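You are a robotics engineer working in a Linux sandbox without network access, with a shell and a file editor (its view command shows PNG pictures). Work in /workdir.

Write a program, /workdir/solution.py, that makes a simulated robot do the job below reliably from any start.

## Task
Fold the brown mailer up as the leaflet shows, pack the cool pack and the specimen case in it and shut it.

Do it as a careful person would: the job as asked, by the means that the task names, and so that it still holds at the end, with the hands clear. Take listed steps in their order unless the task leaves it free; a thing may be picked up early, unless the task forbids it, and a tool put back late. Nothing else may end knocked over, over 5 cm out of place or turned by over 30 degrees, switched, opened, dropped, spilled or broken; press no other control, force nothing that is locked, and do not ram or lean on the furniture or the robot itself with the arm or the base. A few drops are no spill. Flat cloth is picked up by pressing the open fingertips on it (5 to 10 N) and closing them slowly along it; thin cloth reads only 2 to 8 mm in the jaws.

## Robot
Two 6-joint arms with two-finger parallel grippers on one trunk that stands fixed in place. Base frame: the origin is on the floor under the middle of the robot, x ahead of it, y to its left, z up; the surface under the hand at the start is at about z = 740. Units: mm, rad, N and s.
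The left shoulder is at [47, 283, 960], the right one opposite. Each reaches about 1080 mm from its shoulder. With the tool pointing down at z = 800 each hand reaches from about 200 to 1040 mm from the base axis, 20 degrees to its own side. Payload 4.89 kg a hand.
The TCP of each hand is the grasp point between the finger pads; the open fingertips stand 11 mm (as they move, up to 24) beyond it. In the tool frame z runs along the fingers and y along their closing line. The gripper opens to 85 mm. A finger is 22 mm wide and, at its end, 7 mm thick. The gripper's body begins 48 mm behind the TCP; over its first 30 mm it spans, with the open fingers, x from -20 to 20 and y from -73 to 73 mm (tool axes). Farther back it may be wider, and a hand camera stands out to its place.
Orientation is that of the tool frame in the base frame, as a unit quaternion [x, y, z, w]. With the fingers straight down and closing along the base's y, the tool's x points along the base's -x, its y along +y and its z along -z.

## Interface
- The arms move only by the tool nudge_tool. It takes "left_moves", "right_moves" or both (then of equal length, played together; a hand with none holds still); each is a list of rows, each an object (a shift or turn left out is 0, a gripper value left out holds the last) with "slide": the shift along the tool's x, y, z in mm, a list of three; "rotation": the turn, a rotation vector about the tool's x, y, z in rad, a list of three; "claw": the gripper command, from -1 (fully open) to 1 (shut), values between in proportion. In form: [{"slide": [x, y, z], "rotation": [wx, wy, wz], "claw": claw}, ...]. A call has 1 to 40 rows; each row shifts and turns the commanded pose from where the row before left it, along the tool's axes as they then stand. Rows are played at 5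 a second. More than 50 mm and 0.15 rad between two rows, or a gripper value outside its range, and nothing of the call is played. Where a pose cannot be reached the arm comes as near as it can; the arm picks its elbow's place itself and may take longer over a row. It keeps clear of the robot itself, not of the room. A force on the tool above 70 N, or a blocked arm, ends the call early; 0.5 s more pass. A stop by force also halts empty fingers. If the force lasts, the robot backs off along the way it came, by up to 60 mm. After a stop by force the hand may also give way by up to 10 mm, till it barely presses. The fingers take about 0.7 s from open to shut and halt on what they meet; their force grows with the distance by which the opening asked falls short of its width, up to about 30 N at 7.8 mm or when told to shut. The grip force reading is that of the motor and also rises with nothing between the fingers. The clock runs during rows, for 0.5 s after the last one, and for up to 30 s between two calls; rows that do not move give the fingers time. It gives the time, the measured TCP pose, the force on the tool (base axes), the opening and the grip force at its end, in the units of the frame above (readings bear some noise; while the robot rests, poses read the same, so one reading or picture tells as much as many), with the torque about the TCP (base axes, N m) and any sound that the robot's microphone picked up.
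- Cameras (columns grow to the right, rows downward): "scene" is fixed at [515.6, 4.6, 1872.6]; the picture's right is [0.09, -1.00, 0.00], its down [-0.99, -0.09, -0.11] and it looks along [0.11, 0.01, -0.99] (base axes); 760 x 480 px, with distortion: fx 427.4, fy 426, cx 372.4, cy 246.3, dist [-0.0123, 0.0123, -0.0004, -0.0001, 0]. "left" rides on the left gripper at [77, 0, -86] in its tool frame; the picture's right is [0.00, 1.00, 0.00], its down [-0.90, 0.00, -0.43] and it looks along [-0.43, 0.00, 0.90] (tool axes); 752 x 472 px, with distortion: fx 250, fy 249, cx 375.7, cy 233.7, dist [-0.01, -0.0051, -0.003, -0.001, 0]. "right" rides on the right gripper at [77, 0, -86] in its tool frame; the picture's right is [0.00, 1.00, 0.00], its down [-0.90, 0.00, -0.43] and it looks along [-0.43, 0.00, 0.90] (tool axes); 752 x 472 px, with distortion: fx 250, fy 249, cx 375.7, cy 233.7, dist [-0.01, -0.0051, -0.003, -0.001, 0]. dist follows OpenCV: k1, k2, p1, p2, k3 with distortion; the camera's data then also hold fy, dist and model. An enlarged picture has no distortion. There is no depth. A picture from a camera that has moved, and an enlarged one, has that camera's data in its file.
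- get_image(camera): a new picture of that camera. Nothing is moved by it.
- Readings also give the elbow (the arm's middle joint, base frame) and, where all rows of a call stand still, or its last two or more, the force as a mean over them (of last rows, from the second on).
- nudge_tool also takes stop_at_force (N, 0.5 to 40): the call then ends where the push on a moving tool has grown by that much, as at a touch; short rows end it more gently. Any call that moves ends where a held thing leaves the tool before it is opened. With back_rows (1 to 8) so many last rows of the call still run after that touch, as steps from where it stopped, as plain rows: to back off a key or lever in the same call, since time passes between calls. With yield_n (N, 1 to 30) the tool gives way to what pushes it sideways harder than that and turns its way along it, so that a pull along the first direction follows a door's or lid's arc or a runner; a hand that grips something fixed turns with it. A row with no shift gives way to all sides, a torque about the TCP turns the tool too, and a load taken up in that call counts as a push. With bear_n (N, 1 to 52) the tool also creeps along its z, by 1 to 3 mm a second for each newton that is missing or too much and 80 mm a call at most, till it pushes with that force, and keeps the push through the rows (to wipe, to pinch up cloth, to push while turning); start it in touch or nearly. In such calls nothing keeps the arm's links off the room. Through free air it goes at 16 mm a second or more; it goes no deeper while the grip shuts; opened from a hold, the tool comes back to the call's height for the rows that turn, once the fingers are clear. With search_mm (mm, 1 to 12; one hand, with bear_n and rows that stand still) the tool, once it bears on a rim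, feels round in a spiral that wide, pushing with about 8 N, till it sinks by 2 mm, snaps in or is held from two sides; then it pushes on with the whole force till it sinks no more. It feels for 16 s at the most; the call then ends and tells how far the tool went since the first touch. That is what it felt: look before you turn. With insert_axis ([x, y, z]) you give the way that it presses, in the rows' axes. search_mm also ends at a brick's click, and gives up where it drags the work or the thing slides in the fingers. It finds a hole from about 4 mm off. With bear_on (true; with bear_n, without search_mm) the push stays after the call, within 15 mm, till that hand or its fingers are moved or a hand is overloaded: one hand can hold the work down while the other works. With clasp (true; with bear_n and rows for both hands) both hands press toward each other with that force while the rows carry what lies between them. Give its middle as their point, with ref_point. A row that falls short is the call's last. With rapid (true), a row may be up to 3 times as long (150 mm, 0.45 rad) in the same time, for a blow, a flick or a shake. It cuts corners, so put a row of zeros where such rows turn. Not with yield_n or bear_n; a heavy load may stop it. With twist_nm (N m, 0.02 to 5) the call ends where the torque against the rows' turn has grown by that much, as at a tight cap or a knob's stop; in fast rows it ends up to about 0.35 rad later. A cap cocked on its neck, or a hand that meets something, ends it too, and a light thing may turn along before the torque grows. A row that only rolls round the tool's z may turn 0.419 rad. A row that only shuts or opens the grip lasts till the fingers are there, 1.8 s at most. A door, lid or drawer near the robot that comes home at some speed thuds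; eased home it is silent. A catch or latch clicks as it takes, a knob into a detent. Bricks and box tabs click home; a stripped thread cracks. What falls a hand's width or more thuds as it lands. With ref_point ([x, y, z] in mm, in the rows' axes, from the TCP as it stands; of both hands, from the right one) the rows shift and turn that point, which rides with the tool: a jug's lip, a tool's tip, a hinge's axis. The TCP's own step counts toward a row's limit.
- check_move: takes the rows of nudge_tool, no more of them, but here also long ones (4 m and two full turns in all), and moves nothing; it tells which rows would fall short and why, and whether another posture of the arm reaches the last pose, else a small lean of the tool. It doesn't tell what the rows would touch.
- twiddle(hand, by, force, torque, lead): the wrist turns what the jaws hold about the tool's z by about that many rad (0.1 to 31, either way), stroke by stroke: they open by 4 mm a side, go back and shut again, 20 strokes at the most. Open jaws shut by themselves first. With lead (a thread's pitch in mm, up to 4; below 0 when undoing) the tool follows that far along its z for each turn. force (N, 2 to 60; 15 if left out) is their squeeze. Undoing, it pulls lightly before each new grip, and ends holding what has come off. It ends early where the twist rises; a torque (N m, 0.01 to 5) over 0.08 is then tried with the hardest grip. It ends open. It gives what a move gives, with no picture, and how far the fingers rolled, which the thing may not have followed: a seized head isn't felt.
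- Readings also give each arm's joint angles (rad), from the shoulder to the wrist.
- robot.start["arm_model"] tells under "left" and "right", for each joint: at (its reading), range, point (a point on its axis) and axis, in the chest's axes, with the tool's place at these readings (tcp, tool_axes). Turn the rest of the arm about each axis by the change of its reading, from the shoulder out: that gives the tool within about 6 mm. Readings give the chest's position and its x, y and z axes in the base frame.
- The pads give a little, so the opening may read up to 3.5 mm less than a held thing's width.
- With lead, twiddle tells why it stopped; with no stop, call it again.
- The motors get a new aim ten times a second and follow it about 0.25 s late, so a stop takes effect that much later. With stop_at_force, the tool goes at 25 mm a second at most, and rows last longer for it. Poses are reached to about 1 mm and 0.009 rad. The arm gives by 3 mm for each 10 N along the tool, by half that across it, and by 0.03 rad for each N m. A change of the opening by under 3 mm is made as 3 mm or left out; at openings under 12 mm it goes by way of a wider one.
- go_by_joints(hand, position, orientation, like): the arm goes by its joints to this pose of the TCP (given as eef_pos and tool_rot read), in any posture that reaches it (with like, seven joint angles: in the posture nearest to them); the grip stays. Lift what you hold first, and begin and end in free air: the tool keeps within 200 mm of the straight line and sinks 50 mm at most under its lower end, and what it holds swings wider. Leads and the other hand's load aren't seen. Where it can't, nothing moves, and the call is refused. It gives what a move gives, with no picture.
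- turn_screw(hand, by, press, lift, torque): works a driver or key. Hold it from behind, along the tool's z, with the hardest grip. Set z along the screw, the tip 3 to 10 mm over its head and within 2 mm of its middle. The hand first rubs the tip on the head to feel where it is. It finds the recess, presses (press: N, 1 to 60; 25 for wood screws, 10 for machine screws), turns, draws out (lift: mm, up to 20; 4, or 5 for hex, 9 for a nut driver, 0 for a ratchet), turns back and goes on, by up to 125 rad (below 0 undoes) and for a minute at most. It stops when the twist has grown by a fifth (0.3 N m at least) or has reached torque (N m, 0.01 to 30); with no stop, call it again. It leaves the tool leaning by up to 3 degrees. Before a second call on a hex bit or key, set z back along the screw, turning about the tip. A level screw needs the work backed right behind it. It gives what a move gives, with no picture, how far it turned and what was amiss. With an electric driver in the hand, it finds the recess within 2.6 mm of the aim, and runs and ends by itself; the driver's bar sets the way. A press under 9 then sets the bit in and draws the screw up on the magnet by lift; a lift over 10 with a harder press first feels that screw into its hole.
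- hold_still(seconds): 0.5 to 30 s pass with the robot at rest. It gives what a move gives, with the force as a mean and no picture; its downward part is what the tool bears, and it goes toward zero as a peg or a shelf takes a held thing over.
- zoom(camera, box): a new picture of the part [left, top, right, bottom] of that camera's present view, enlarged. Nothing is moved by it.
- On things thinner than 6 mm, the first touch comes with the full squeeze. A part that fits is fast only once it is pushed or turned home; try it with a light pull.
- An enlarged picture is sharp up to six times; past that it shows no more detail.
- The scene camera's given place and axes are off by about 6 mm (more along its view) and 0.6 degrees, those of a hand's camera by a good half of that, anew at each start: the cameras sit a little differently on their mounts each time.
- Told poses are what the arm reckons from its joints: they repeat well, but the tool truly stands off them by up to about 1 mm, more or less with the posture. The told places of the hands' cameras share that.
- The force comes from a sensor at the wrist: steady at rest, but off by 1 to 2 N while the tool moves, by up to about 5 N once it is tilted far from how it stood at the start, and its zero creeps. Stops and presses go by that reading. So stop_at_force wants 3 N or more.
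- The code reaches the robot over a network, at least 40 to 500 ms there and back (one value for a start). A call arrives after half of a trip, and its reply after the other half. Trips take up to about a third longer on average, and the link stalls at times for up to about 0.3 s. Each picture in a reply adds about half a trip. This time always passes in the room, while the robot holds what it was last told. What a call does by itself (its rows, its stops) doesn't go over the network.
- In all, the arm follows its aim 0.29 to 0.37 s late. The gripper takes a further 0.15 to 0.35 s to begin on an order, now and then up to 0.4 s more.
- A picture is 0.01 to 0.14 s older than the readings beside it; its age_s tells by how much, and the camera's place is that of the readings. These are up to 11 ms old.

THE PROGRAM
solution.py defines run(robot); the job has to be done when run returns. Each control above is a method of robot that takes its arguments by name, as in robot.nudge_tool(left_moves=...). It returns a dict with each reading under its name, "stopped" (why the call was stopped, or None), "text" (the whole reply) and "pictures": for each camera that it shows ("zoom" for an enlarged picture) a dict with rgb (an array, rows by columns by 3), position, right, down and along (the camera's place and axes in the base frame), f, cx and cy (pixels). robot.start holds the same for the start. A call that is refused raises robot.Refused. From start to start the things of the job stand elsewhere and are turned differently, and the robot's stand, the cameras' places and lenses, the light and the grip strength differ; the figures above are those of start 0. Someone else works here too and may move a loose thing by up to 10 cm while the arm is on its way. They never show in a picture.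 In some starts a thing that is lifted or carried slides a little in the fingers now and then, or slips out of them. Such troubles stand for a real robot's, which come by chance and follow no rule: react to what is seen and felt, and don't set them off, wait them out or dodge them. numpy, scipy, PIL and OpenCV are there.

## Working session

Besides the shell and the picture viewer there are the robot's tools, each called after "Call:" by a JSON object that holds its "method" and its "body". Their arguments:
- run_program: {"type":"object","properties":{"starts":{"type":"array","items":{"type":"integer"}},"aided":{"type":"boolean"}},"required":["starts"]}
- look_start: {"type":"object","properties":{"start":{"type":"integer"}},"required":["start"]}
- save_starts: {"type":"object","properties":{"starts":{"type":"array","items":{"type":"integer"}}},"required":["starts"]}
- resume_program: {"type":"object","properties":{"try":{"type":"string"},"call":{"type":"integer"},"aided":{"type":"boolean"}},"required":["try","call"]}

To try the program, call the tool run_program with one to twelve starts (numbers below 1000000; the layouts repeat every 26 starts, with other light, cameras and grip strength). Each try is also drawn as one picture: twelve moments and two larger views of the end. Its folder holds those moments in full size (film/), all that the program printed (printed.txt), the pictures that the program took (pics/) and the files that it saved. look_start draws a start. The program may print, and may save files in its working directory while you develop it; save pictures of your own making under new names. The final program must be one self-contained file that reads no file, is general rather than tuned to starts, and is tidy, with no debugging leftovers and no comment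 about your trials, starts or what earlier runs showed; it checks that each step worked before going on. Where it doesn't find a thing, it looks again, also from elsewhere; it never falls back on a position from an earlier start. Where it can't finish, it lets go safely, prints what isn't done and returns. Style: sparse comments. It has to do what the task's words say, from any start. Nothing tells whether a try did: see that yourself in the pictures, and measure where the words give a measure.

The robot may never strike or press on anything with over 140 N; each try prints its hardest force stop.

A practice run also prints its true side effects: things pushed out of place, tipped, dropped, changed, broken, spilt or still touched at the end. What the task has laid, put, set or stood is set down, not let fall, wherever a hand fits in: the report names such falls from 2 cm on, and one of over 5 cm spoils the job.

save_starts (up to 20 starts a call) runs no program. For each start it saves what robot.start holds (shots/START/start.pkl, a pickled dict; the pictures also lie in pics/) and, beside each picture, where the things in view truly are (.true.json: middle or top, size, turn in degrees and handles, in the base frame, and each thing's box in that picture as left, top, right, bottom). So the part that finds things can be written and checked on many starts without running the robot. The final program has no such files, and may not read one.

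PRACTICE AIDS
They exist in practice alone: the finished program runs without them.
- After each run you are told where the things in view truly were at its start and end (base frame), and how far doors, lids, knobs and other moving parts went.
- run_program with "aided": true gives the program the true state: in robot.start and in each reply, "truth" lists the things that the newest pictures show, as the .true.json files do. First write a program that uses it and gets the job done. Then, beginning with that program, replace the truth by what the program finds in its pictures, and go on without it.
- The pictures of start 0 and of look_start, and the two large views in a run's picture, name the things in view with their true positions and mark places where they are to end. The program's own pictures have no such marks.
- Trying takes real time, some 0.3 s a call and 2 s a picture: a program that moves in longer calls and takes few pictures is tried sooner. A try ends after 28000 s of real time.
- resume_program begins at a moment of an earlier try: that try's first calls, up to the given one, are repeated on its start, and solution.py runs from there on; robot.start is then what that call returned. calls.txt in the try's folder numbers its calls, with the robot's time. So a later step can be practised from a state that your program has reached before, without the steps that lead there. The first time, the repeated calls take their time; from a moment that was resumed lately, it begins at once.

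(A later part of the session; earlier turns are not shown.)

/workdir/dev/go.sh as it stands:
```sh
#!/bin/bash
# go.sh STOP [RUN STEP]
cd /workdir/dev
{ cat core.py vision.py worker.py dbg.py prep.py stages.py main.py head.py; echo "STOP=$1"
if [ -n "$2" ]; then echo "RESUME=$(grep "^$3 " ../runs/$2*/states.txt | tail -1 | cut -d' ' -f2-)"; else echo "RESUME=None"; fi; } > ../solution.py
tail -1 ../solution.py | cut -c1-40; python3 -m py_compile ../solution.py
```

```bash
cd /workdir/dev; cat stages.py
```

```text
STIFFNESS = 2.7


def hold_down(rig, hand, p, force=40, lean=(0, 0)):
    """Leaves a hand pressing on the card at p. That drags the mailer a little, so it is looked at again."""
    p = shifted(p, z=np.abs(p.rot[2, :2]) @ [11, 6.5])
    for _ in range(3):
        rig.travel({hand: [shifted(p, z=100), shifted(p, z=3)], -hand: [look_pose(-hand)]})
        rig.hold(hand, force, lean)
        log('drift', rig.tip(hand) - p.tip)
        if rig.track(rig.views(("scene", NAME[-hand]))) and rig.follow() < 25:
            return
        rise(rig, hand)
        rig.inspect()
    raise Failed("the mailer does not stay under the hand")


def rise(rig, *hands):
    rig.travel({hand: [shifted(rig.now(hand), z=110)] for hand in hands})


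def feel(rig, hand, direction, force, zero, limit):
    """Advances in small steps until the hand pushes with this force; gives the push reached."""
    while True:
        push = (zero - rig.force(hand)) @ direction
        step = min(6, limit, (force - push) / STIFFNESS)
        if push > 0.75 * force or step < 0.2:
            return push
        limit -= step
        rig.work(hand, [shifted(rig.now(hand), *(direction * step))], step=2)


def lift_edge(rig, hand, at, length, peak, dwell=0):
    """Folds a flat panel up by its free edge. at(d, z) is the finger's pose d outside the hinge."""
    inward, clear = unit(at(0, 0).tip - at(1, 0).tip), length + 23
    rig.travel({hand: [at(length + 20, 110), at(length + 20, 10)]})
    zero = rig.force(hand)
    for room in (5, 10, 3):
        rig.work(hand, [at(length + 11 + room, 6), at(length + 11 + room, -0.8)], step=4)
        feel(rig, hand, vec(0, 0, -1), 4, zero, 2.5)
        rig.work(hand, [shifted(rig.now(hand), *((room + 5) * inward))], step=2.5)
        push = feel(rig, hand, inward, 24, zero, 12)
        edge = shifted(rig.now(hand), *(-inward * push / STIFFNESS))
        show(rig, 'preload')
        arc = [shifted(edge, *((length - (length - 8) * cos(a)) * inward + vec(0, 0, (length - 3) * sin(a))))
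               for a in steps(4, 48, 4)]
        rig.work(hand, arc[:5], step=6)
        raised = (zero - rig.force(hand)) @ inward > 4
        show(rig, 'lifted')
        rig.work(hand, arc[5:] + [at(clear, length * 0.75), at(clear, 8)], step=12)
        if raised:
            break
    push_over(rig, hand, at, length, peak, dwell)
    rise(rig, *NAME)


def push_over(rig, hand, at, length, peak, dwell):
    """Pushes a raised panel on to the peak angle and lets it spring back slowly."""
    def on(a):
        if a < 90:
            return at(length * cos(a) + 1.5 * sin(a) + 11, max(6, length * sin(a) - 10.5))
        return at((length - 12) * cos(a) + 1.5 * sin(a) + 11, 1.5 + (length - 12) * sin(a) - 1.5 * cos(a))

    rig.work(hand, [on(a) for a in steps(20, peak, 8)], step=10)
    if dwell:
        rig.rest(dwell)
    rig.work(hand, [on(a) for a in steps(peak - 10, 0.5 * peak - 12, 10)], step=12)


def bend_wing(rig):
    """Bends the right wing up, as a handle for the lid."""
    hold_down(rig, LEFT, pose(LEFT, 10, 195, 3, out=35, back=-10), lean=(0.35, 0))
    lift_edge(rig, RIGHT, lambda d, z: pose(RIGHT, 87 + d, 198, z, yaw=90), 52, 70)


def bend_inner_wall(rig, hand):
    hold_down(rig, -hand, pose(-hand, -108, 0, 3, out=42, yaw=90), lean=(0.35 * hand, 0))
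    lift_edge(rig, hand, lambda d, z: pose(hand, 162.5 + d, 0, z, yaw=90), 62, 92)


def fold_front_wall(rig):
    hold_down(rig, LEFT, pose(LEFT, 20, 15, 3, out=35), lean=(0, -0.35))
    lift_edge(rig, RIGHT, lambda d, z: pose(RIGHT, 30, -61.5 - d, z), 60.5, 136, 7)


def behind_lid(angle, radius, x):
    """The right finger's pose when it bears on the outside of the lid."""
    base = pose(RIGHT, 0, 0, 0, yaw=90, out=50)
    outside = vec(0, sin(angle), -cos(angle))
    clear = 1.5 + 11 * abs(outside @ base.rot[:, 0]) + 6.5 * abs(outside @ base.rot[:, 1])
    return shifted(base, *(vec(x, 61.5 + radius * cos(angle), 1.5 + radius * sin(angle)) + clear * outside))


def by_outer_finger(hand, x, y, z, out, gap):
    """Jaws closing across the box, the outer finger's inner tip at a point."""
    return pose(hand, x - gap / 2 * cos(out), y, z + gap / 2 * sin(out), out=out, gap=gap)


def turned(p, axis, point, angle):
    rot = turn(axis, angle)
    return Pose(point + rot @ (p.tip - point), rot @ p.rot, p.gap)


def lift_lid(rig):
    """Raises the back wall and the lid by the bent wing."""
    hinge = vec(0, 61.5, 1.5)
    hold_down(rig, LEFT, pose(LEFT, 0, -15, 3, out=40, back=-20), 35)
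    rig.travel({RIGHT: [by_outer_finger(RIGHT, 185, 196, 110, 48, 60), by_outer_finger(RIGHT, 165, 196, 8, 48, 60)]})
    fork = shifted(by_outer_finger(RIGHT, 100, 196, 11, 48, 3), gap=0)
    rig.work(RIGHT, [by_outer_finger(RIGHT, 102, 196, 8, 48, 60)], step=12)
    rig.work(RIGHT, [shifted(fork, gap=20), fork, fork, fork, fork], step=4)
    show(rig, 'under')
    rig.work(RIGHT, [turned(fork, "x", hinge, a) for a in steps(3, 58, 4)], step=10)
    rig.work(RIGHT, [turned(fork, "x", hinge, a) for a in steps(52, 22, 6)], step=18)
    rig.work(RIGHT, [turned(shifted(fork, gap=24), "x", hinge, 22)] * 3)
    rig.travel({RIGHT: [turned(shifted(fork, 60 * sin(48), 0, 60 * cos(48), gap=24), "x", hinge, 22),
                        behind_lid(20, 135, 190), behind_lid(9, 135, 175)]})
    rig.work(RIGHT, [behind_lid(9, 135, 80)], step=15)
    rig.work(RIGHT, [behind_lid(a, np.interp(a, [40, 110], [135, 115]), 80) for a in steps(12, 112, 6)], step=15)
    rig.work(RIGHT, [behind_lid(a, 115, 80) for a in steps(105, 38, 8)], step=18)
    rig.travel({RIGHT: [behind_lid(38, 115, 210)], LEFT: [shifted(rig.now(LEFT), z=80)]})


def crease_back_wall(rig):
    """Bends the back wall far past upright, so that it springs back to nearly upright."""
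    def at(a):
        return behind_lid(a, np.interp(a, [100, 136], [115, 75]), 75)

    start = rig.mailer["back wall"] - 22
    hold_down(rig, LEFT, pose(LEFT, 140, -15, 3, out=42), 35)
    rig.travel({RIGHT: [shifted(at(start), x=140, z=30), shifted(at(start), x=120), at(start)]})
    rig.work(RIGHT, [at(a) for a in steps(start, 138, 6)], step=14)
    rig.rest(7)
    show(rig, '138')
    rig.work(RIGHT, [at(a) for a in steps(130, 60, 6)], step=14)
    rig.travel({RIGHT: [shifted(rig.now(RIGHT), x=90, y=10), shifted(rig.now(RIGHT), x=130, y=-60, z=40)],
                LEFT: [shifted(rig.now(LEFT), x=-30, z=90)]})


def fold_ear(rig, hand, end):
    """Sweeps an ear round; end is -1 for the front wall's and 1 for the back wall's."""
    def at(a, off=0, lift=0):
        lean = np.interp(a, [0, 60], [43, 35]) * (end > 0)
        base = pose(hand, 0, 0, 0, out=lean * cos(0.6 * max(a, 0)), back=-lean * sin(0.6 * max(a, 0)))
        along, outside = vec(hand * cos(a), -end * sin(a), 0), vec(hand * sin(a), end * cos(a), 0)
        clear = 1.5 + 11 * abs(outside[1]) + 6.5 * abs(outside[0]) + off
        return shifted(base, *(vec(hand * 95, end * 68, 26 + lift) + 40 * along + clear * outside))

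    if end > 0:
        rig.travel({hand: [shifted(at(0, 18, 75), hand * 70), shifted(at(0, 18), hand * 60), at(0, 18)]})
    else:
        rig.travel({hand: [at(0, 18, 75), at(0, 18)]})
    rig.work(hand, [at(a) for a in steps(0, 152, 10)], step=12)
    rig.rest(4)
    show(rig, 'ear')
    rig.work(hand, [at(a) for a in steps(142, 75, 12)], step=12)
    rig.travel({hand: [at(75, 6), at(75, 10, 75)]})


def fold_ears(rig, hand):
    hold_down(rig, -hand, pose(-hand, 133, -10, 3, yaw=90, out=15), 30)
    for end, wall in ((1, "back"), (-1, "front")):
        if rig.mailer[f"{NAME[hand]} {wall} ear"] < 70:
            fold_ear(rig, hand, end)
    rise(rig, -hand)


def raise_side(rig, hand):
    """Takes the inner wall by its faces and stands the outer wall up with it."""
    y = -10

    def grip(a, gap=0, off=0):
        slope = a + np.interp(a, [0, 85], [42, 22])
        return pose(hand, 98 + 68 * cos(a) + (16 + off) * cos(slope), y, 1.5 + 68 * sin(a) + (16 + off) * sin(slope),
                    out=90 - slope, gap=gap)

    hold_down(rig, -hand, pose(-hand, 6, 8, 3, out=22), 35)
    rig.travel({hand: [by_outer_finger(hand, 260, y, 110, 48, 60), by_outer_finger(hand, 245, y, 8, 48, 60)]})
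    rig.work(hand, [by_outer_finger(hand, 181, y, 8, 48, 60)], step=12)
    rig.work(hand, [grip(0, 20)] + [grip(0)] * 4, step=4)
    show(rig, 'pinched')
    rig.work(hand, [grip(a) for a in steps(4, 85, 5)], step=10)
    rig.work(hand, [grip(a) for a in steps(80, 45, 6)], step=12)
    rig.work(hand, [grip(45, 30)] * 3)
    rig.travel({hand: [grip(45, 30, 65)], -hand: [shifted(rig.now(-hand), z=130)]})


def square_walls(rig, hand):
    """Draws one side's two ears down and together, which pulls the front and back walls upright."""
    def at(gap, z):
        return pose(hand, 97, 0, z, yaw=-90, gap=gap)

    rig.travel({hand: [pose(hand, 60, -20, 150, yaw=-45, gap=30), at(68, 130), at(68, 68)]})
    rig.work(hand, [at(66, 62), at(54, 57.5), at(42, 54), at(30, 51)])
    show(rig, 'ears')


def astride(hand, out, gap, z, x=100):
    """Jaws over a side wall, leant so far forward that the palm's edge can reach the wall's top."""
    return turned(by_outer_finger(hand, x, 18, z, out, gap), "x", vec(0, 18, z), 40)


def seat_tabs(rig, hand):
    """Squeezes a rolled wall and presses its top with the palm; tells whether the tabs clicked."""
    shut = shifted(astride(hand, 0, 9, 22, 99.5), gap=0)
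    rig.work(hand, [shut] * 2)
    zero, clicks = rig.force(hand)[2], 0
    for depth in range(10, 45, 4):
        done = rig.move({hand: [shifted(shut, z=-depth)]}, step=2)
        clicks += rig.last["text"].count("click")
        show(rig, f'palm {depth}')
        if clicks or not done or rig.force(hand)[2] - zero > 55:
            break
    rig.rest(1)
    clicks += rig.last["text"].count("click")
    rig.work(hand, [shifted(shut, z=-2)], step=6)
    return clicks > 0


def is_rolled(rig, hand):
    return rig.mailer[f"{NAME[hand]} wall top"] + rig.mailer[f"{NAME[hand]} inner wall"] > 165


def roll_side(rig, hand):
    """Rolls the inner wall over the ears and seats its tabs in the floor."""
    first = not is_rolled(rig, -hand)
    hold_down(rig, -hand, pose(-hand, 6, 0, 3, out=25) if first else pose(-hand, 40, -18, 3, yaw=90, out=10), 30)
    rig.travel({hand: [astride(hand, 50, 62, 100, 245), astride(hand, 50, 62, 51, 235)]})
    rig.work(hand, [astride(hand, 50, 62, 51)], step=10)
    show(rig, 'in')
    rig.work(hand, [astride(hand, 25, 56, 50), astride(hand, 12, 48, 46)], step=4, swing=5)
    show(rig, 'over')
    if first:
        rig.travel({-hand: [shifted(rig.now(-hand), hand * -10, z=110)]})
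        square_walls(rig, -hand)
    rig.work(hand, [astride(hand, 0, 34, 33), astride(hand, 0, 22, 27), astride(hand, 0, 12, 22)], step=3, swing=5)
    show(rig, 'down')
    if not seat_tabs(rig, hand):
        raise Failed("tabs")
    loose = astride(hand, 0, 30, 20, 110)
    rig.work(hand, [loose])
    rig.travel({hand: [shifted(loose, y=-65 * sin(40), z=65 * cos(40)), pose(hand, 200, -40, 160, gap=30)],
                -hand: [shifted(rig.now(-hand), z=110)]})


def is_packed(rig, item):
    corners = rig.to_frame(item.corners(item.state))
    return np.abs(corners[:, 0]).max() < 90 and np.abs(corners[:, 1]).max() < 62


def pack(rig, side):
    """Lays an item on the box's floor, as far to its side as the hand fits in."""
    item = rig.items[side]
    rig.find(item, rig.inspect())
    for _ in range(4):
        hand = pick(rig, item)
        over = pose(RIGHT, side * 22, 3, 80)
        if not is_packed(rig, item) and carry(rig, hand, item, [pose(hand, 180, -28, 16)]):
            carry(rig, hand, item, [pose(hand, 170, -28, 80), shifted(over, y=-31), over])
        elif holds(rig, hand, item):
            carry(rig, hand, item, [over])
        if holds(rig, hand, item):
            item.state[:] = *rig.to_base(shifted(over, z=-4).tip), rig.yaw + 90
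            meant = item.state.copy()
            rig.spot(item, rig.views([NAME[hand]]), meant[2])
            slid = np.clip((item.state[:3] - meant[:3]) @ rig.axes, -20, 20)
            log('slid', slid, item.state[3] - meant[3])
            carry(rig, hand, item, [shifted(over, y=-slid[1]), shifted(over, y=-slid[1], z=-58)])
        set_down(rig, hand, item, 24)
        rig.travel({hand: [shifted(rig.now(hand), z=110)]})
        if not rig.spot(item, rig.views(("scene", NAME[hand])), TABLE_Z + 3):
            rig.find(item, rig.inspect())
        log('packed', rig.to_frame(item.state[:3]), item.state[3] - rig.yaw)
        if is_packed(rig, item):
            return hand
    raise Failed(f"the {item.name} does not lie in the box")


def pack_cool_pack(rig):
    hand, item = pack(rig, LEFT), rig.items[LEFT]
    x, y, _ = rig.to_frame(item.state[:3])
    beside = item.size[1] / 2 + 6.5
    rig.travel({hand: [pose(RIGHT, x + beside + 7, y, 50)]})
    rig.travel({hand: [pose(RIGHT, x + beside + 7, y, 7)]})
    rig.work(hand, [pose(RIGHT, -45 + beside, y, 7), pose(RIGHT, -39 + beside, y, 9)], step=5)
    rise(rig, hand)


LID_HINGE = vec(0, 62, 63)


def brace(rig, hand):
    """Holds the box down by the outer edge of a side wall, clear of the lid and its wings."""
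    hold_down(rig, hand, pose(hand, 104, -15, 58.6, yaw=90, out=20), 35)


def wing_fork(hand, angle, gap, s=16):
    return turned(pose(hand, 87 + s, 63, 118, yaw=90, out=55, gap=gap), "z", vec(hand * 87, 63, 0), -hand * angle)


def wing_wrap(hand, x, gap, behind=7):
    return pose(hand, x, 63 + behind - gap / 2, 125, yaw=90, out=55, gap=gap)


def fold_wing(rig, hand):
    """Turns a wing forward between the open jaws, then squeezes it against the lid."""
    brace(rig, -hand)
    start = rig.mailer[f"{NAME[hand]} wing"]
    rig.travel({hand: [shifted(wing_fork(hand, start, 44, 75), z=40), wing_fork(hand, start, 44, 75)]})
    rig.work(hand, [wing_fork(hand, start, 44), wing_fork(hand, start, 12)], step=15)
    rig.work(hand, [wing_fork(hand, a, 12) for a in steps(start, 105, 7)])
    rig.work(hand, [wing_fork(hand, a, 12) for a in steps(98, 48, 7)] + [wing_fork(hand, 48, 30)])
    rig.travel({hand: [wing_fork(hand, 48, 30, 75), wing_wrap(hand, 160, 30)]})
    rig.work(hand, [wing_wrap(hand, 58, 30)])
    rig.work(hand, [wing_wrap(hand, 56, 15, 1.5)], step=3)
    rig.rest(5)
    show(rig, 'squeezed')
    rig.work(hand, [wing_wrap(hand, 58, 30), wing_wrap(hand, 105, 30)])
    rig.travel({hand: [wing_wrap(hand, 160, 30), pose(hand, 200, -15, 160, yaw=90, out=20)]})
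    rise(rig, -hand)


def flap_fork(angle, gap, s=14):
    return turned(pose(LEFT, -20, 64, 182 + s, yaw=90, gap=gap), "x", vec(0, 64, 182), angle)


def bend_flap(rig):
    brace(rig, RIGHT)
    rig.travel({LEFT: [pose(LEFT, 130, -15, 280, yaw=90), flap_fork(0, 50, 80)]})
    rig.work(LEFT, [flap_fork(0, 50), flap_fork(0, 6)], step=15)
    rig.work(LEFT, [flap_fork(a, 6) for a in steps(0, 88, 6)])
    rig.rest(4)
    show(rig, '88')
    rig.work(LEFT, [flap_fork(a, 6) for a in steps(82, 48, 7)] + [flap_fork(48, 30)])
    rig.travel({LEFT: [flap_fork(48, 30, 80), pose(LEFT, 100, -20, 260, yaw=60)], RIGHT: [shifted(rig.now(RIGHT), z=110)]})


def on_lid(lid, along, flap=0, beyond=0):
    """A point on the outside of the lid or, beyond its end, of the tuck flap."""
    a = lid + flap
    return (LID_HINGE + along * vec(0, -sin(lid), cos(lid)) + beyond * vec(0, -sin(a), cos(a))
            + 1.5 * vec(0, cos(a), sin(a)))


def between_tips(front, rear):
    d, middle = rear - front, (front + rear) / 2
    return pose(LEFT, -20, *middle[1:], yaw=90, back=-np.degrees(np.arctan2(d[2], d[1])), gap=np.linalg.norm(d))


def tuck_pose(lid):
    """One fingertip keeps the flap bent well under while the other bears on the lid."""
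    return between_tips(on_lid(lid, 119, 124, 40), on_lid(lid, np.interp(lid, [0, 60], [98, 62])))


def shut_lid(rig):
    brace(rig, RIGHT)
    rig.travel({LEFT: [pose(LEFT, 100, -20, 260, yaw=60), shifted(tuck_pose(0), z=85)]})
    rig.work(LEFT, [shifted(tuck_pose(0), z=40)] + [tuck_pose(lid) for lid in steps(0, 66, 4)])
    show(rig, 'tucked')
    rig.work(LEFT, [between_tips(vec(0, y, 73), on_lid(lid, 62)) for lid, y in ((71, -48), (76, -58), (82, -64))], step=5)
    rig.work(LEFT, [pose(LEFT, -20, -30, 82, yaw=90, gap=40), pose(LEFT, -20, -42, 80, yaw=90)], step=6)
    rig.touch(LEFT, (0, 0, -20), 8)
    show(rig, 'closed')
    rise(rig, *NAME)
```

```bash
cd /workdir/dev; ./go.sh None; cat layouts.json | head -c 1500
```

```text
RESUME=None
{"0": {"edge": 530.0, "leaflet": 1040.0, "blank": [743.0, 31.0, -96.0], "items": [[784.0, 419.0, -119.0], [597.0, -372.0, -109.0]]}, "1": {"edge": 578.0, "leaflet": 1100.0, "blank": [755.0, -152.0, -82.0], "items": [[678.0, 265.0, -48.0], [848.0, -451.0, 129.0]]}, "2": {"edge": 530.0, "leaflet": 986.0, "blank": [646.0, -74.0, -97.0], "items": [[779.0, 266.0, -133.0], [857.0, -325.0, 19.0]]}, "3": {"edge": 528.0, "leaflet": 1058.0, "blank": [731.0, 100.0, -122.0], "items": [[624.0, 386.0, -21.0], [721.0, -169.0, -55.0]]}, "4": {"edge": 528.0, "leaflet": 1010.0, "blank": [642.0, 21.0, -110.0], "items": [[803.0, 251.0, 126.0], [757.0, -357.0, 49.0]]}, "5": {"edge": 528.0, "leaflet": 1004.0, "blank": [774.0, -14.0, -167.0], "items": [[739.0, 275.0, -42.0], [817.0, -422.0, 47.0]]}, "6": {"edge": 572.0, "leaflet": 1091.0, "blank": [814.0, -95.0, 152.0], "items": [[770.0, 295.0, 41.0], [861.0, -498.0, 49.0]]}, "7": {"edge": 478.0, "leaflet": 968.0, "blank": [698.0, -195.0, 115.0], "items": [[745.0, 175.0, -68.0], [626.0, -496.0, 85.0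]]}, "8": {"edge": 578.0, "leaflet": 1055.0, "blank": [787.0, 37.0, 16.0], "items": [[789.0, 413.0, 41.0], [823.0, -297.0, 20.0]]}, "9": {"edge": 524.0, "leaflet": 1025.0, "blank": [824.0, 46.0, 137.0], "items": [[763.0, 299.0, 179.0], [865.0, -287.0, 14.0]]}, "10": {"edge": 478.0, "leaflet": 992.0, "blank": [656.0, 47.0, -54.0], "items": [[765.0, 372.0, -121.0], [634.0, -235.0, -120.0]]}, "11": {"edge": 526.0, "leaflet": 1013.0, "blank": [768.0, 20.0, 8
```

Call:
{"method": "run_program", "body": {"starts": [0,2,3,4,8,17], "aided": true}}

```text
start 0: the program ran to its end; ended at 215 s after 139 calls; force stops 0; side effects: none; picture: runs/040_start0/film.png
truly, at the start (base frame, mm): brown mailer middle [743.0, 31.0, 741.0], turned -96.0 degrees; cool pack middle [784.0, 419.0, 749.0], turned -119.0 degrees; brown mailer inside top [747.0, 31.0, 743.0], turned -96.0 degrees; specimen case middle [597.0, -372.0, 749.0], turned -109.0 degrees; brown mailer right inner wall middle [723.0, -164.0, 741.0], turned to 0.0 degrees (shut 90.0, open 0.0); brown mailer right wall top middle [726.0, -131.0, 741.0], turned to 0.0 degrees (shut 90.0, open 0.0); brown mailer right outer wall middle [730.0, -97.0, 741.0], turned to 0.0 degrees (shut 90.0, open 0.0); brown mailer right front ear middle [640.0, -81.0, 741.0], turned to -0.0 degrees (shut 90.0, open 0.0); brown mailer right back ear middle [820.0, -100.0, 741.0], turned to 0.0 degrees (shut 90.0, open 0.0); brown mailer left front ear middle [665.0, 162.0, 741.0], turned to -0.0 degrees (shut 90.0, open 0.0); brown mailer right lid wing middle [914.0, -97.0, 741.0], turned to 0.0 degrees (shut 90.0, open 0.0); brown mailer left inner wall middle [763.0, 226.0, 741.0], turned to 0.0 degrees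 (shut 90.0, open 0.0); brown mailer left wall top middle [760.0, 193.0, 741.0], turned to 0.0 degrees (shut 90.0, open 0.0); brown mailer front wall middle [652.0, 40.0, 741.0], turned to 0.0 degrees (shut 90.0, open 0.0); brown mailer left outer wall middle [756.0, 159.0, 741.0], turned to 0.0 degrees (shut 90.0, open 0.0); brown mailer back wall middle [835.0, 21.0, 741.0], turned to -0.0 degrees (shut 90.0, open 0.0)
truly, at the end (base frame, mm): brown mailer middle [641.0, 0.0, 741.0], turned -91.0 degrees; cool pack middle [784.0, 419.0, 749.0], turned -119.0 degrees; brown mailer inside top [645.0, -1.0, 743.0], turned -91.0 degrees; specimen case middle [630.0, -400.0, 749.0], turned -180.0 degrees; brown mailer left inner wall middle [644.0, 196.0, 742.0], turned to -0.0 degrees (shut 90.0, open 0.0); brown mailer right inner wall middle [638.0, -197.0, 742.0], turned to 0.0 degrees (shut 90.0, open 0.0); brown mailer left wall top middle [644.0, 162.0, 742.0], turned to -0.0 degrees (shut 90.0, open 0.0); brown mailer right wall top middle [638.0, -163.0, 742.0], turned to 0.0 degrees (shut 90.0, open 0.0); brown mailer right lid wing middle [765.0, -109.0, 846.0], turned to 32.3 degrees (shut 90.0, open 0.0); brown mailer left lid wing middle [779.0, 107.0, 838.0], turned to 0.1 degrees (shut 90.0, open 0.0); brown mailer left outer wall middle [643.0, 129.0, 742.0], turned to 0.0 degrees (shut 90.0, open 0.0); brown mailer right outer wall middle [639.0, -129.0, 742.0], turned to 0.0 degrees (shut 90.0, open 0.0); brown mailer left front ear middle [552.0, 123.0, 742.0], turned to 0.0 degrees (shut 90.0, open 0.0); brown mailer right front ear middle [548.0, -121.0, 742.0], turned to 0.0 degrees (shut 90.0, open 0.0); brown mailer left back ear middle [723.0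, 120.0, 765.0], turned to 0.0 degrees (shut 90.0, open 0.0); brown mailer right back ear middle [718.0, -124.0, 765.0], turned to 0.0 degrees (shut 90.0, open 0.0)
truly, parts that move: brown mailer right inner wall turns from 90 (shut) to 0 (open) degrees: 0 at the start, 0 to 0 on the way, 0 at the end; brown mailer right wall top turns from 90 (shut) to 0 (open) degrees: 0 at the start, 0 to 0 on the way, 0 at the end; brown mailer right outer wall turns from 90 (shut) to 0 (open) degrees: 0 at the start, 0 to 0 on the way, 0 at the end; brown mailer right front ear turns from 90 (shut) to 0 (open) degrees: -0 at the start, -0 to -0 on the way, 0 at the end; brown mailer right back ear turns from 90 (shut) to 0 (open) degrees: 0 at the start, 0 to 0 on the way, 0 at the end; brown mailer left front ear turns from 90 (shut) to 0 (open) degrees: -0 at the start, -0 to -0 on the way, 0 at the end; brown mailer right lid wing turns from 90 (shut) to 0 (open) degrees: 0 at the start, 0 to 68.9 on the way, 32.3 at the end; brown mailer left inner wall turns from 90 (shut) to 0 (open) degrees: 0 at the start, 0 to 0 on the way, -0 at the end
FAILED the back wall stands at only -13 degrees

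start 2: the program ran to its end; ended at 162 s after 135 calls; force stops 0; side effects: none; picture: runs/040_start2/film.png
truly, at the start (base frame, mm): brown mailer middle [646.0, -74.0, 741.0], turned -97.0 degrees; cool pack middle [779.0, 266.0, 749.0], turned -133.0 degrees; brown mailer inside top [650.0, -74.0, 743.0], turned -97.0 degrees; specimen case middle [857.0, -325.0, 749.0], turned 19.0 degrees; brown mailer right inner wall middle [623.0, -269.0, 741.0], turned to 0.0 degrees (shut 90.0, open 0.0); brown mailer left inner wall middle [669.0, 121.0, 741.0], turned to 0.0 degrees (shut 90.0, open 0.0); brown mailer right wall top middle [627.0, -236.0, 741.0], turned to 0.0 degrees (shut 90.0, open 0.0); brown mailer left wall top middle [665.0, 88.0, 741.0], turned to 0.0 degrees (shut 90.0, open 0.0); brown mailer right front ear middle [541.0, -185.0, 741.0], turned to -0.0 degrees (shut 90.0, open 0.0); brown mailer right outer wall middle [631.0, -202.0, 741.0], turned to 0.0 degrees (shut 90.0, open 0.0); brown mailer left outer wall middle [661.0, 54.0, 741.0], turned to 0.0 degrees (shut 90.0, open 0.0); brown mailer left front ear middle [570.0, 58.0, 741.0], turned to -0.0 degrees (shut 90.0, open 0.0); brown mailer left back ear middle [750.0, 37.0, 741.0], turned to 0.0 degrees (shut 90.0, open 0.0); brown mailer right back ear middle [721.0, -206.0, 741.0], turned to 0.0 degrees (shut 90.0, open 0.0); brown mailer front wall middle [555.0, -63.0, 741.0], turned to 0.0 degrees (shut 90.0, open 0.0); brown mailer left lid wing middle [841.0, 13.0, 741.0], turned to 0.0 degrees (shut 90.0, open 0.0)
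truly, at the end (base frame, mm): brown mailer middle [642.0, -1.0, 742.0], turned -92.0 degrees; cool pack middle [786.0, 400.0, 749.0], turned 180.0 degrees; brown mailer inside top [646.0, -1.0, 743.0], turned -92.0 degrees; specimen case middle [825.0, -401.0, 749.0], turned 0.0 degrees; brown mailer right inner wall middle [635.0, -197.0, 742.0], turned to 0.0 degrees (shut 90.0, open 0.0); brown mailer left inner wall middle [650.0, 195.0, 742.0], turned to 0.0 degrees (shut 90.0, open 0.0); brown mailer right wall top middle [636.0, -164.0, 742.0], turned to 0.0 degrees (shut 90.0, open 0.0); brown mailer left wall top middle [649.0, 162.0, 742.0], turned to 0.0 degrees (shut 90.0, open 0.0); brown mailer right outer wall middle [637.0, -130.0, 742.0], turned to -0.0 degrees (shut 90.0, open 0.0); brown mailer left outer wall middle [647.0, 128.0, 742.0], turned to -0.0 degrees (shut 90.0, open 0.0); brown mailer left front ear middle [557.0, 125.0, 742.0], turned to 0.0 degrees (shut 90.0, open 0.0); brown mailer right front ear middle [547.0, -120.0, 742.0], turned to 0.0 degrees (shut 90.0, open 0.0); brown mailer right back ear middle [728.0, -127.0, 742.0], turned to 0.0 degrees (shut 90.0, open 0.0); brown mailer left back ear middle [738.0, 118.0, 742.0], turned to 0.0 degrees (shut 90.0, open 0.0); brown mailer front wall middle [551.0, 2.0, 742.0], turned to -0.0 degrees (shut 90.0, open 0.0); brown mailer right lid wing middle [822.0, -118.0, 742.0], turned to 0.0 degrees (shut 90.0, open 0.0)
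truly, parts that move: brown mailer right inner wall turns from 90 (shut) to 0 (open) degrees: 0 at the start, 0 to 0 on the way, 0 at the end; brown mailer left inner wall turns from 90 (shut) to 0 (open) degrees: 0 at the start, 0 to 0 on the way, 0 at the end; brown mailer right wall top turns from 90 (shut) to 0 (open) degrees: 0 at the start, 0 to 0 on the way, 0 at the end; brown mailer left wall top turns from 90 (shut) to 0 (open) degrees: 0 at the start, 0 to 0 on the way, 0 at the end; brown mailer right front ear turns from 90 (shut) to 0 (open) degrees: -0 at the start, -0 to -0 on the way, 0 at the end; brown mailer right outer wall turns from 90 (shut) to 0 (open) degrees: 0 at the start, 0 to 0 on the way, -0 at the end; brown mailer left outer wall turns from 90 (shut) to 0 (open) degrees: 0 at the start, 0 to 0 on the way, -0 at the end; brown mailer left front ear turns from 90 (shut) to 0 (open) degrees: -0 at the start, -0 to -0 on the way, 0 at the end
FAILED the blank could not be brought into place

start 3: the program ran to its end; ended at 223 s after 117 calls; force stops 0; side effects: none; picture: runs/040_start3/film.png
truly, at the start (base frame, mm): brown mailer middle [731.0, 100.0, 741.0], turned -122.0 degrees; cool pack middle [624.0, 386.0, 749.0], turned -21.0 degrees; brown mailer inside top [734.0, 98.0, 743.0], turned -122.0 degrees; specimen case middle [721.0, -169.0, 749.0], turned -55.0 degrees; brown mailer right inner wall middle [627.0, -66.0, 741.0], turned to 0.0 degrees (shut 90.0, open 0.0); brown mailer left front ear middle [719.0, 252.0, 741.0], turned to -0.0 degrees (shut 90.0, open 0.0); brown mailer right wall top middle [644.0, -38.0, 741.0], turned to 0.0 degrees (shut 90.0, open 0.0); brown mailer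 right back ear middle [743.0, -52.0, 741.0], turned to 0.0 degrees (shut 90.0, open 0.0); brown mailer right outer wall middle [662.0, -9.0, 741.0], turned to 0.0 degrees (shut 90.0, open 0.0); brown mailer right lid wing middle [828.0, -90.0, 741.0], turned to 0.0 degrees (shut 90.0, open 0.0); brown mailer front wall middle [653.0, 149.0, 741.0], turned to 0.0 degrees (shut 90.0, open 0.0); brown mailer left wall top middle [817.0, 238.0, 741.0], turned to 0.0 degrees (shut 90.0, open 0.0); brown mailer left inner wall middle [835.0, 266.0, 741.0], turned to 0.0 degrees (shut 90.0, open 0.0); brown mailer left outer wall middle [799.0, 210.0, 741.0], turned to 0.0 degrees (shut 90.0, open 0.0); brown mailer right front ear middle [589.0, 45.0, 741.0], turned to -0.0 degrees (shut 90.0, open 0.0); brown mailer back wall middle [809.0, 51.0, 741.0], turned to -0.0 degrees (shut 90.0, open 0.0)
truly, at the end (base frame, mm): brown mailer middle [645.0, 1.0, 741.0], turned -90.0 degrees; cool pack middle [624.0, 386.0, 749.0], turned -21.0 degrees; brown mailer inside top [649.0, 1.0, 743.0], turned -90.0 degrees; specimen case middle [727.0, -400.0, 749.0], turned 0.0 degrees; brown mailer left inner wall middle [647.0, 198.0, 742.0], turned to 0.0 degrees (shut 90.0, open 0.0); brown mailer right inner wall middle [644.0, -195.0, 742.0], turned to 0.0 degrees (shut 90.0, open 0.0); brown mailer right lid wing middle [768.0, -106.0, 847.0], turned to 33.0 degrees (shut 90.0, open 0.0); brown mailer left wall top middle [647.0, 164.0, 742.0], turned to -0.0 degrees (shut 90.0, open 0.0); brown mailer right wall top middle [644.0, -162.0, 742.0], turned to 0.0 degrees (shut 90.0, open 0.0); brown mailer left lid wing middle [780.0, 110.0, 840.0], turned to 0.1 degrees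 (shut 90.0, open 0.0); brown mailer left outer wall middle [646.0, 130.0, 742.0], turned to 0.0 degrees (shut 90.0, open 0.0); brown mailer left front ear middle [556.0, 124.0, 742.0], turned to 0.0 degrees (shut 90.0, open 0.0); brown mailer right outer wall middle [644.0, -128.0, 742.0], turned to 0.0 degrees (shut 90.0, open 0.0); brown mailer right front ear middle [554.0, -120.0, 742.0], turned to 0.0 degrees (shut 90.0, open 0.0); brown mailer left back ear middle [725.0, 123.0, 765.0], turned to 0.0 degrees (shut 90.0, open 0.0); brown mailer right back ear middle [723.0, -122.0, 765.0], turned to 0.1 degrees (shut 90.0, open 0.0)
truly, parts that move: brown mailer right inner wall turns from 90 (shut) to 0 (open) degrees: 0 at the start, 0 to 0 on the way, 0 at the end; brown mailer left front ear turns from 90 (shut) to 0 (open) degrees: -0 at the start, -0 to -0 on the way, 0 at the end; brown mailer right wall top turns from 90 (shut) to 0 (open) degrees: 0 at the start, 0 to 0 on the way, 0 at the end; brown mailer right back ear turns from 90 (shut) to 0 (open) degrees: 0 at the start, 0 to 0.1 on the way, 0.1 at the end; brown mailer right outer wall turns from 90 (shut) to 0 (open) degrees: 0 at the start, 0 to 0 on the way, 0 at the end; brown mailer right lid wing turns from 90 (shut) to 0 (open) degrees: 0 at the start, 0 to 69.7 on the way, 33 at the end; brown mailer front wall turns from 90 (shut) to 0 (open) degrees: 0 at the start, 0 to 0.1 on the way, 0 at the end; brown mailer left wall top turns from 90 (shut) to 0 (open) degrees: 0 at the start, 0 to 0 on the way, -0 at the end
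FAILED the back wall stands at only 4 degrees

start 4: the program ran to its end; ended at 260 s after 131 calls; force stops 0; side effects: none; picture: runs/040_start4/film.png
truly, at the start (base frame, mm): brown mailer middle [642.0, 21.0, 741.0], turned -110.0 degrees; cool pack middle [803.0, 251.0, 749.0], turned 126.0 degrees; brown mailer inside top [646.0, 20.0, 743.0], turned -110.0 degrees; specimen case middle [757.0, -357.0, 749.0], turned 49.0 degrees; brown mailer left front ear middle [599.0, 167.0, 741.0], turned to -0.0 degrees (shut 90.0, open 0.0); brown mailer left inner wall middle [710.0, 205.0, 741.0], turned to 0.0 degrees (shut 90.0, open 0.0); brown mailer left wall top middle [698.0, 174.0, 741.0], turned to 0.0 degrees (shut 90.0, open 0.0); brown mailer left outer wall middle [687.0, 142.0, 741.0], turned to 0.0 degrees (shut 90.0, open 0.0); brown mailer right inner wall middle [574.0, -163.0, 741.0], turned to 0.0 degrees (shut 90.0, open 0.0); brown mailer front wall middle [556.0, 53.0, 741.0], turned to 0.0 degrees (shut 90.0, open 0.0); brown mailer right wall top middle [586.0, -132.0, 741.0], turned to 0.0 degrees (shut 90.0, open 0.0); brown mailer left back ear middle [770.0, 104.0, 741.0], turned to 0.0 degrees (shut 90.0, open 0.0); brown mailer right outer wall middle [597.0, -100.0, 741.0], turned to 0.0 degrees (shut 90.0, open 0.0); brown mailer right front ear middle [515.0, -62.0, 741.0], turned to -0.0 degrees (shut 90.0, open 0.0); brown mailer right back ear middle [685.0, -125.0, 741.0], turned to 0.0 degrees (shut 90.0, open 0.0); brown mailer back wall middle [729.0, -11.0, 741.0], turned to -0.0 degrees (shut 90.0, open 0.0)
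truly, at the end (base frame, mm): brown mailer middle [637.0, -2.0, 741.0], turned -93.0 degrees; cool pack middle [809.0, 400.0, 749.0], turned 180.0 degrees; brown mailer inside top [641.0, -2.0, 743.0], turned -93.0 degrees; specimen case middle [749.0, -400.0, 749.0], turned 0.0 degrees; brown mailer right inner wall middle [627.0, -198.0, 742.0], turned to -0.0 degrees (shut 90.0, open 0.0); brown mailer left inner wall middle [646.0, 194.0, 742.0], turned to -0.0 degrees (shut 90.0, open 0.0); brown mailer right lid wing middle [753.0, -113.0, 848.0], turned to 33.3 degrees (shut 90.0, open 0.0); brown mailer right wall top middle [629.0, -165.0, 742.0], turned to -0.0 degrees (shut 90.0, open 0.0); brown mailer left wall top middle [644.0, 161.0, 742.0], turned to -0.0 degrees (shut 90.0, open 0.0); brown mailer left lid wing middle [774.0, 101.0, 841.0], turned to 0.1 degrees (shut 90.0, open 0.0); brown mailer right outer wall middle [631.0, -131.0, 742.0], turned to 0.0 degrees (shut 90.0, open 0.0); brown mailer right front ear middle [540.0, -120.0, 742.0], turned to 0.0 degrees (shut 90.0, open 0.0); brown mailer left outer wall middle [643.0, 127.0, 742.0], turned to 0.0 degrees (shut 90.0, open 0.0); brown mailer left front ear middle [552.0, 125.0, 742.0], turned to 0.0 degrees (shut 90.0, open 0.0); brown mailer right back ear middle [709.0, -128.0, 765.0], turned to 0.1 degrees (shut 90.0, open 0.0); brown mailer left back ear middle [721.0, 117.0, 765.0], turned to 0.0 degrees (shut 90.0, open 0.0)
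truly, parts that move: brown mailer left front ear turns from 90 (shut) to 0 (open) degrees: -0 at the start, -0 to -0 on the way, 0 at the end; brown mailer left inner wall turns from 90 (shut) to 0 (open) degrees: 0 at the start, 0 to 0 on the way, -0 at the end; brown mailer left wall top turns from 90 (shut) to 0 (open) degrees: 0 at the start, 0 to 0 on the way, -0 at the end; brown mailer left outer wall turns from 90 (shut) to 0 (open) degrees: 0 at the start, 0 to 0 on the way, 0 at the end; brown mailer right inner wall turns from 90 (shut) to 0 (open) degrees: 0 at the start, 0 to 0 on the way, -0 at the end; brown mailer front wall turns from 90 (shut) to 0 (open) degrees: 0 at the start, 0 to 0 on the way, 0 at the end; brown mailer right wall top turns from 90 (shut) to 0 (open) degrees: 0 at the start, 0 to 0 on the way, -0 at the end; brown mailer left back ear turns from 90 (shut) to 0 (open) degrees: 0 at the start, 0 to 0 on the way, 0 at the end
FAILED the back wall stands at only -13 degrees

start 8: the program ran to its end; ended at 141 s after 121 calls; force stops 0; side effects: none; picture: runs/040_start8/film.png
truly, at the start (base frame, mm): brown mailer middle [787.0, 37.0, 741.0], turned 16.0 degrees; cool pack middle [789.0, 413.0, 749.0], turned 41.0 degrees; brown mailer inside top [786.0, 41.0, 743.0], turned 16.0 degrees; specimen case middle [823.0, -297.0, 749.0], turned 20.0 degrees; brown mailer tuck flap middle [714.0, 296.0, 741.0], turned to -0.0 degrees (shut 90.0, open 0.0); brown mailer lid middle [738.0, 213.0, 741.0], turned to -0.0 degrees (shut 90.0, open 0.0); brown mailer left lid wing middle [632.0, 184.0, 741.0], turned to 0.0 degrees (shut 90.0, open 0.0); brown mailer right lid wing middle [843.0, 244.0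, 741.0], turned to 0.0 degrees (shut 90.0, open 0.0); brown mailer left front ear middle [694.0, -83.0, 741.0], turned to -0.0 degrees (shut 90.0, open 0.0); brown mailer back wall middle [762.0, 126.0, 741.0], turned to -0.0 degrees (shut 90.0, open 0.0); brown mailer left inner wall middle [598.0, -16.0, 741.0], turned to 0.0 degrees (shut 90.0, open 0.0); brown mailer left wall top middle [630.0, -7.0, 741.0], turned to 0.0 degrees (shut 90.0, open 0.0); brown mailer left outer wall middle [663.0, 2.0, 741.0], turned to 0.0 degrees (shut 90.0, open 0.0); brown mailer left back ear middle [645.0, 92.0, 741.0], turned to 0.0 degrees (shut 90.0, open 0.0); brown mailer right back ear middle [880.0, 158.0, 741.0], turned to 0.0 degrees (shut 90.0, open 0.0); brown mailer front wall middle [812.0, -51.0, 741.0], turned to 0.0 degrees (shut 90.0, open 0.0)
truly, at the end (base frame, mm): brown mailer middle [662.0, 0.0, 742.0], turned -88.0 degrees; cool pack middle [789.0, 413.0, 749.0], turned 41.0 degrees; brown mailer inside top [666.0, 1.0, 743.0], turned -88.0 degrees; specimen case middle [814.0, -400.0, 749.0], turned 0.0 degrees; brown mailer left inner wall middle [654.0, 196.0, 742.0], turned to 0.0 degrees (shut 90.0, open 0.0); brown mailer right inner wall middle [669.0, -196.0, 742.0], turned to 0.0 degrees (shut 90.0, open 0.0); brown mailer left wall top middle [655.0, 163.0, 742.0], turned to 0.0 degrees (shut 90.0, open 0.0); brown mailer right wall top middle [668.0, -162.0, 742.0], turned to 0.0 degrees (shut 90.0, open 0.0); brown mailer right front ear middle [576.0, -125.0, 741.0], turned to 0.0 degrees (shut 90.0, open 0.0); brown mailer left front ear middle [566.0, 119.0, 742.0], turned to 0.0 degrees (shut 90.0, open 0.0); brown mailer left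 outer wall middle [656.0, 129.0, 742.0], turned to 0.0 degrees (shut 90.0, open 0.0); brown mailer right outer wall middle [667.0, -128.0, 742.0], turned to -0.0 degrees (shut 90.0, open 0.0); brown mailer left back ear middle [747.0, 126.0, 742.0], turned to 0.1 degrees (shut 90.0, open 0.0); brown mailer right back ear middle [757.0, -118.0, 742.0], turned to 0.0 degrees (shut 90.0, open 0.0); brown mailer front wall middle [570.0, -3.0, 741.0], turned to -0.0 degrees (shut 90.0, open 0.0); brown mailer left lid wing middle [841.0, 117.0, 742.0], turned to 0.0 degrees (shut 90.0, open 0.0)
truly, parts that move: brown mailer tuck flap turns from 90 (shut) to 0 (open) degrees: -0 at the start, -0 to -0 on the way, -0 at the end; brown mailer lid turns from 90 (shut) to 0 (open) degrees: -0 at the start, -0 to -0 on the way, 0 at the end; brown mailer left lid wing turns from 90 (shut) to 0 (open) degrees: 0 at the start, 0 to 0 on the way, 0 at the end; brown mailer right lid wing turns from 90 (shut) to 0 (open) degrees: 0 at the start, 0 to 0 on the way, 0 at the end; brown mailer left front ear turns from 90 (shut) to 0 (open) degrees: -0 at the start, -0 to -0 on the way, 0 at the end; brown mailer back wall turns from 90 (shut) to 0 (open) degrees: -0 at the start, -0 to -0 on the way, -0 at the end; brown mailer left inner wall turns from 90 (shut) to 0 (open) degrees: 0 at the start, 0 to 0 on the way, 0 at the end; brown mailer left wall top turns from 90 (shut) to 0 (open) degrees: 0 at the start, 0 to 0 on the way, 0 at the end
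FAILED the blank could not be brought into place

start 17: the program ran to its end; ended at 419 s after 243 calls; force stops 0; side effects: none; picture: runs/040_start17/film.png
truly, at the start (base frame, mm): brown mailer middle [702.0, 129.0, 741.0], turned -113.0 degrees; cool pack middle [615.0, 495.0, 749.0], turned -76.0 degrees; brown mailer inside top [706.0, 128.0, 743.0], turned -113.0 degrees; specimen case middle [691.0, -221.0, 749.0], turned 58.0 degrees; brown mailer right inner wall middle [627.0, -52.0, 741.0], turned to 0.0 degrees (shut 90.0, open 0.0); brown mailer right wall top middle [640.0, -21.0, 741.0], turned to 0.0 degrees (shut 90.0, open 0.0); brown mailer right front ear middle [572.0, 52.0, 741.0], turned to -0.0 degrees (shut 90.0, open 0.0); brown mailer right outer wall middle [653.0, 10.0, 741.0], turned to 0.0 degrees (shut 90.0, open 0.0); brown mailer right back ear middle [739.0, -18.0, 741.0], turned to 0.0 degrees (shut 90.0, open 0.0); brown mailer left front ear middle [666.0, 277.0, 741.0], turned to -0.0 degrees (shut 90.0, open 0.0); brown mailer left inner wall middle [778.0, 310.0, 741.0], turned to 0.0 degrees (shut 90.0, open 0.0); brown mailer front wall middle [618.0, 165.0, 741.0], turned to 0.0 degrees (shut 90.0, open 0.0); brown mailer left wall top middle [765.0, 280.0, 741.0], turned to 0.0 degrees (shut 90.0, open 0.0); brown mailer left outer wall middle [752.0, 249.0, 741.0], turned to 0.0 degrees (shut 90.0, open 0.0); brown mailer right lid wing middle [830.0, -42.0, 741.0], turned to 0.0 degrees (shut 90.0, open 0.0); brown mailer back wall middle [787.0, 94.0, 741.0], turned to -0.0 degrees (shut 90.0, open 0.0)
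truly, at the end (base frame, mm): brown mailer middle [641.0, 6.0, 741.0], turned -89.0 degrees; cool pack middle [615.0, 495.0, 749.0], turned -76.0 degrees; brown mailer inside top [645.0, 6.0, 743.0], turned -89.0 degrees; specimen case middle [702.0, -399.0, 749.0], turned 0.0 degrees; brown mailer right inner wall middle [644.0, -183.0, 761.0], turned to 39.6 degrees (shut 90.0, open 0.0); brown mailer left inner wall middle [638.0, 195.0, 761.0], turned to 39.9 degrees (shut 90.0, open 0.0); brown mailer right lid wing middle [724.0, -97.0, 863.0], turned to 42.1 degrees (shut 90.0, open 0.0); brown mailer left lid wing middle [735.0, 117.0, 858.0], turned to 0.1 degrees (shut 90.0, open 0.0); brown mailer right front ear middle [597.0, -91.0, 778.0], turned to 86.7 degrees (shut 90.0, open 0.0); brown mailer left front ear middle [594.0, 101.0, 778.0], turned to 88.0 degrees (shut 90.0, open 0.0); brown mailer right wall top middle [643.0, -157.0, 742.0], turned to 1.2 degrees (shut 90.0, open 0.0); brown mailer left wall top middle [638.0, 169.0, 742.0], turned to 1.3 degrees (shut 90.0, open 0.0); brown mailer right outer wall middle [643.0, -123.0, 742.0], turned to 0.0 degrees (shut 90.0, open 0.0); brown mailer left outer wall middle [639.0, 135.0, 742.0], turned to 0.0 degrees (shut 90.0, open 0.0); brown mailer right back ear middle [686.0, -92.0, 777.0], turned to 83.3 degrees (shut 90.0, open 0.0); brown mailer left back ear middle [683.0, 105.0, 777.0], turned to 82.3 degrees (shut 90.0, open 0.0)
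truly, parts that move: brown mailer right inner wall turns from 90 (shut) to 0 (open) degrees: 0 at the start, 0 to 83 on the way, 39.6 at the end; brown mailer right wall top turns from 90 (shut) to 0 (open) degrees: 0 at the start, -0.1 to 13.8 on the way, 1.2 at the end; brown mailer right front ear turns from 90 (shut) to 0 (open) degrees: -0 at the start, -0 to 150.1 on the way, 86.7 at the end; brown mailer right outer wall turns from 90 (shut) to 0 (open) degrees: 0 at the start, -0.1 to 0 on the way, 0 at the end; brown mailer right back ear turns from 90 (shut) to 0 (open) degrees: 0 at the start, -2.4 to 144.4 on the way, 83.3 at the end; brown mailer left front ear turns from 90 (shut) to 0 (open) degrees: -0 at the start, -0 to 152.1 on the way, 88 at the end; brown mailer left inner wall turns from 90 (shut) to 0 (open) degrees: 0 at the start, 0 to 83.1 on the way, 39.9 at the end; brown mailer front wall turns from 90 (shut) to 0 (open) degrees: 0 at the start, 0 to 133.1 on the way, 71.6 at the end
FAILED the mailer does not stay under the hand
```

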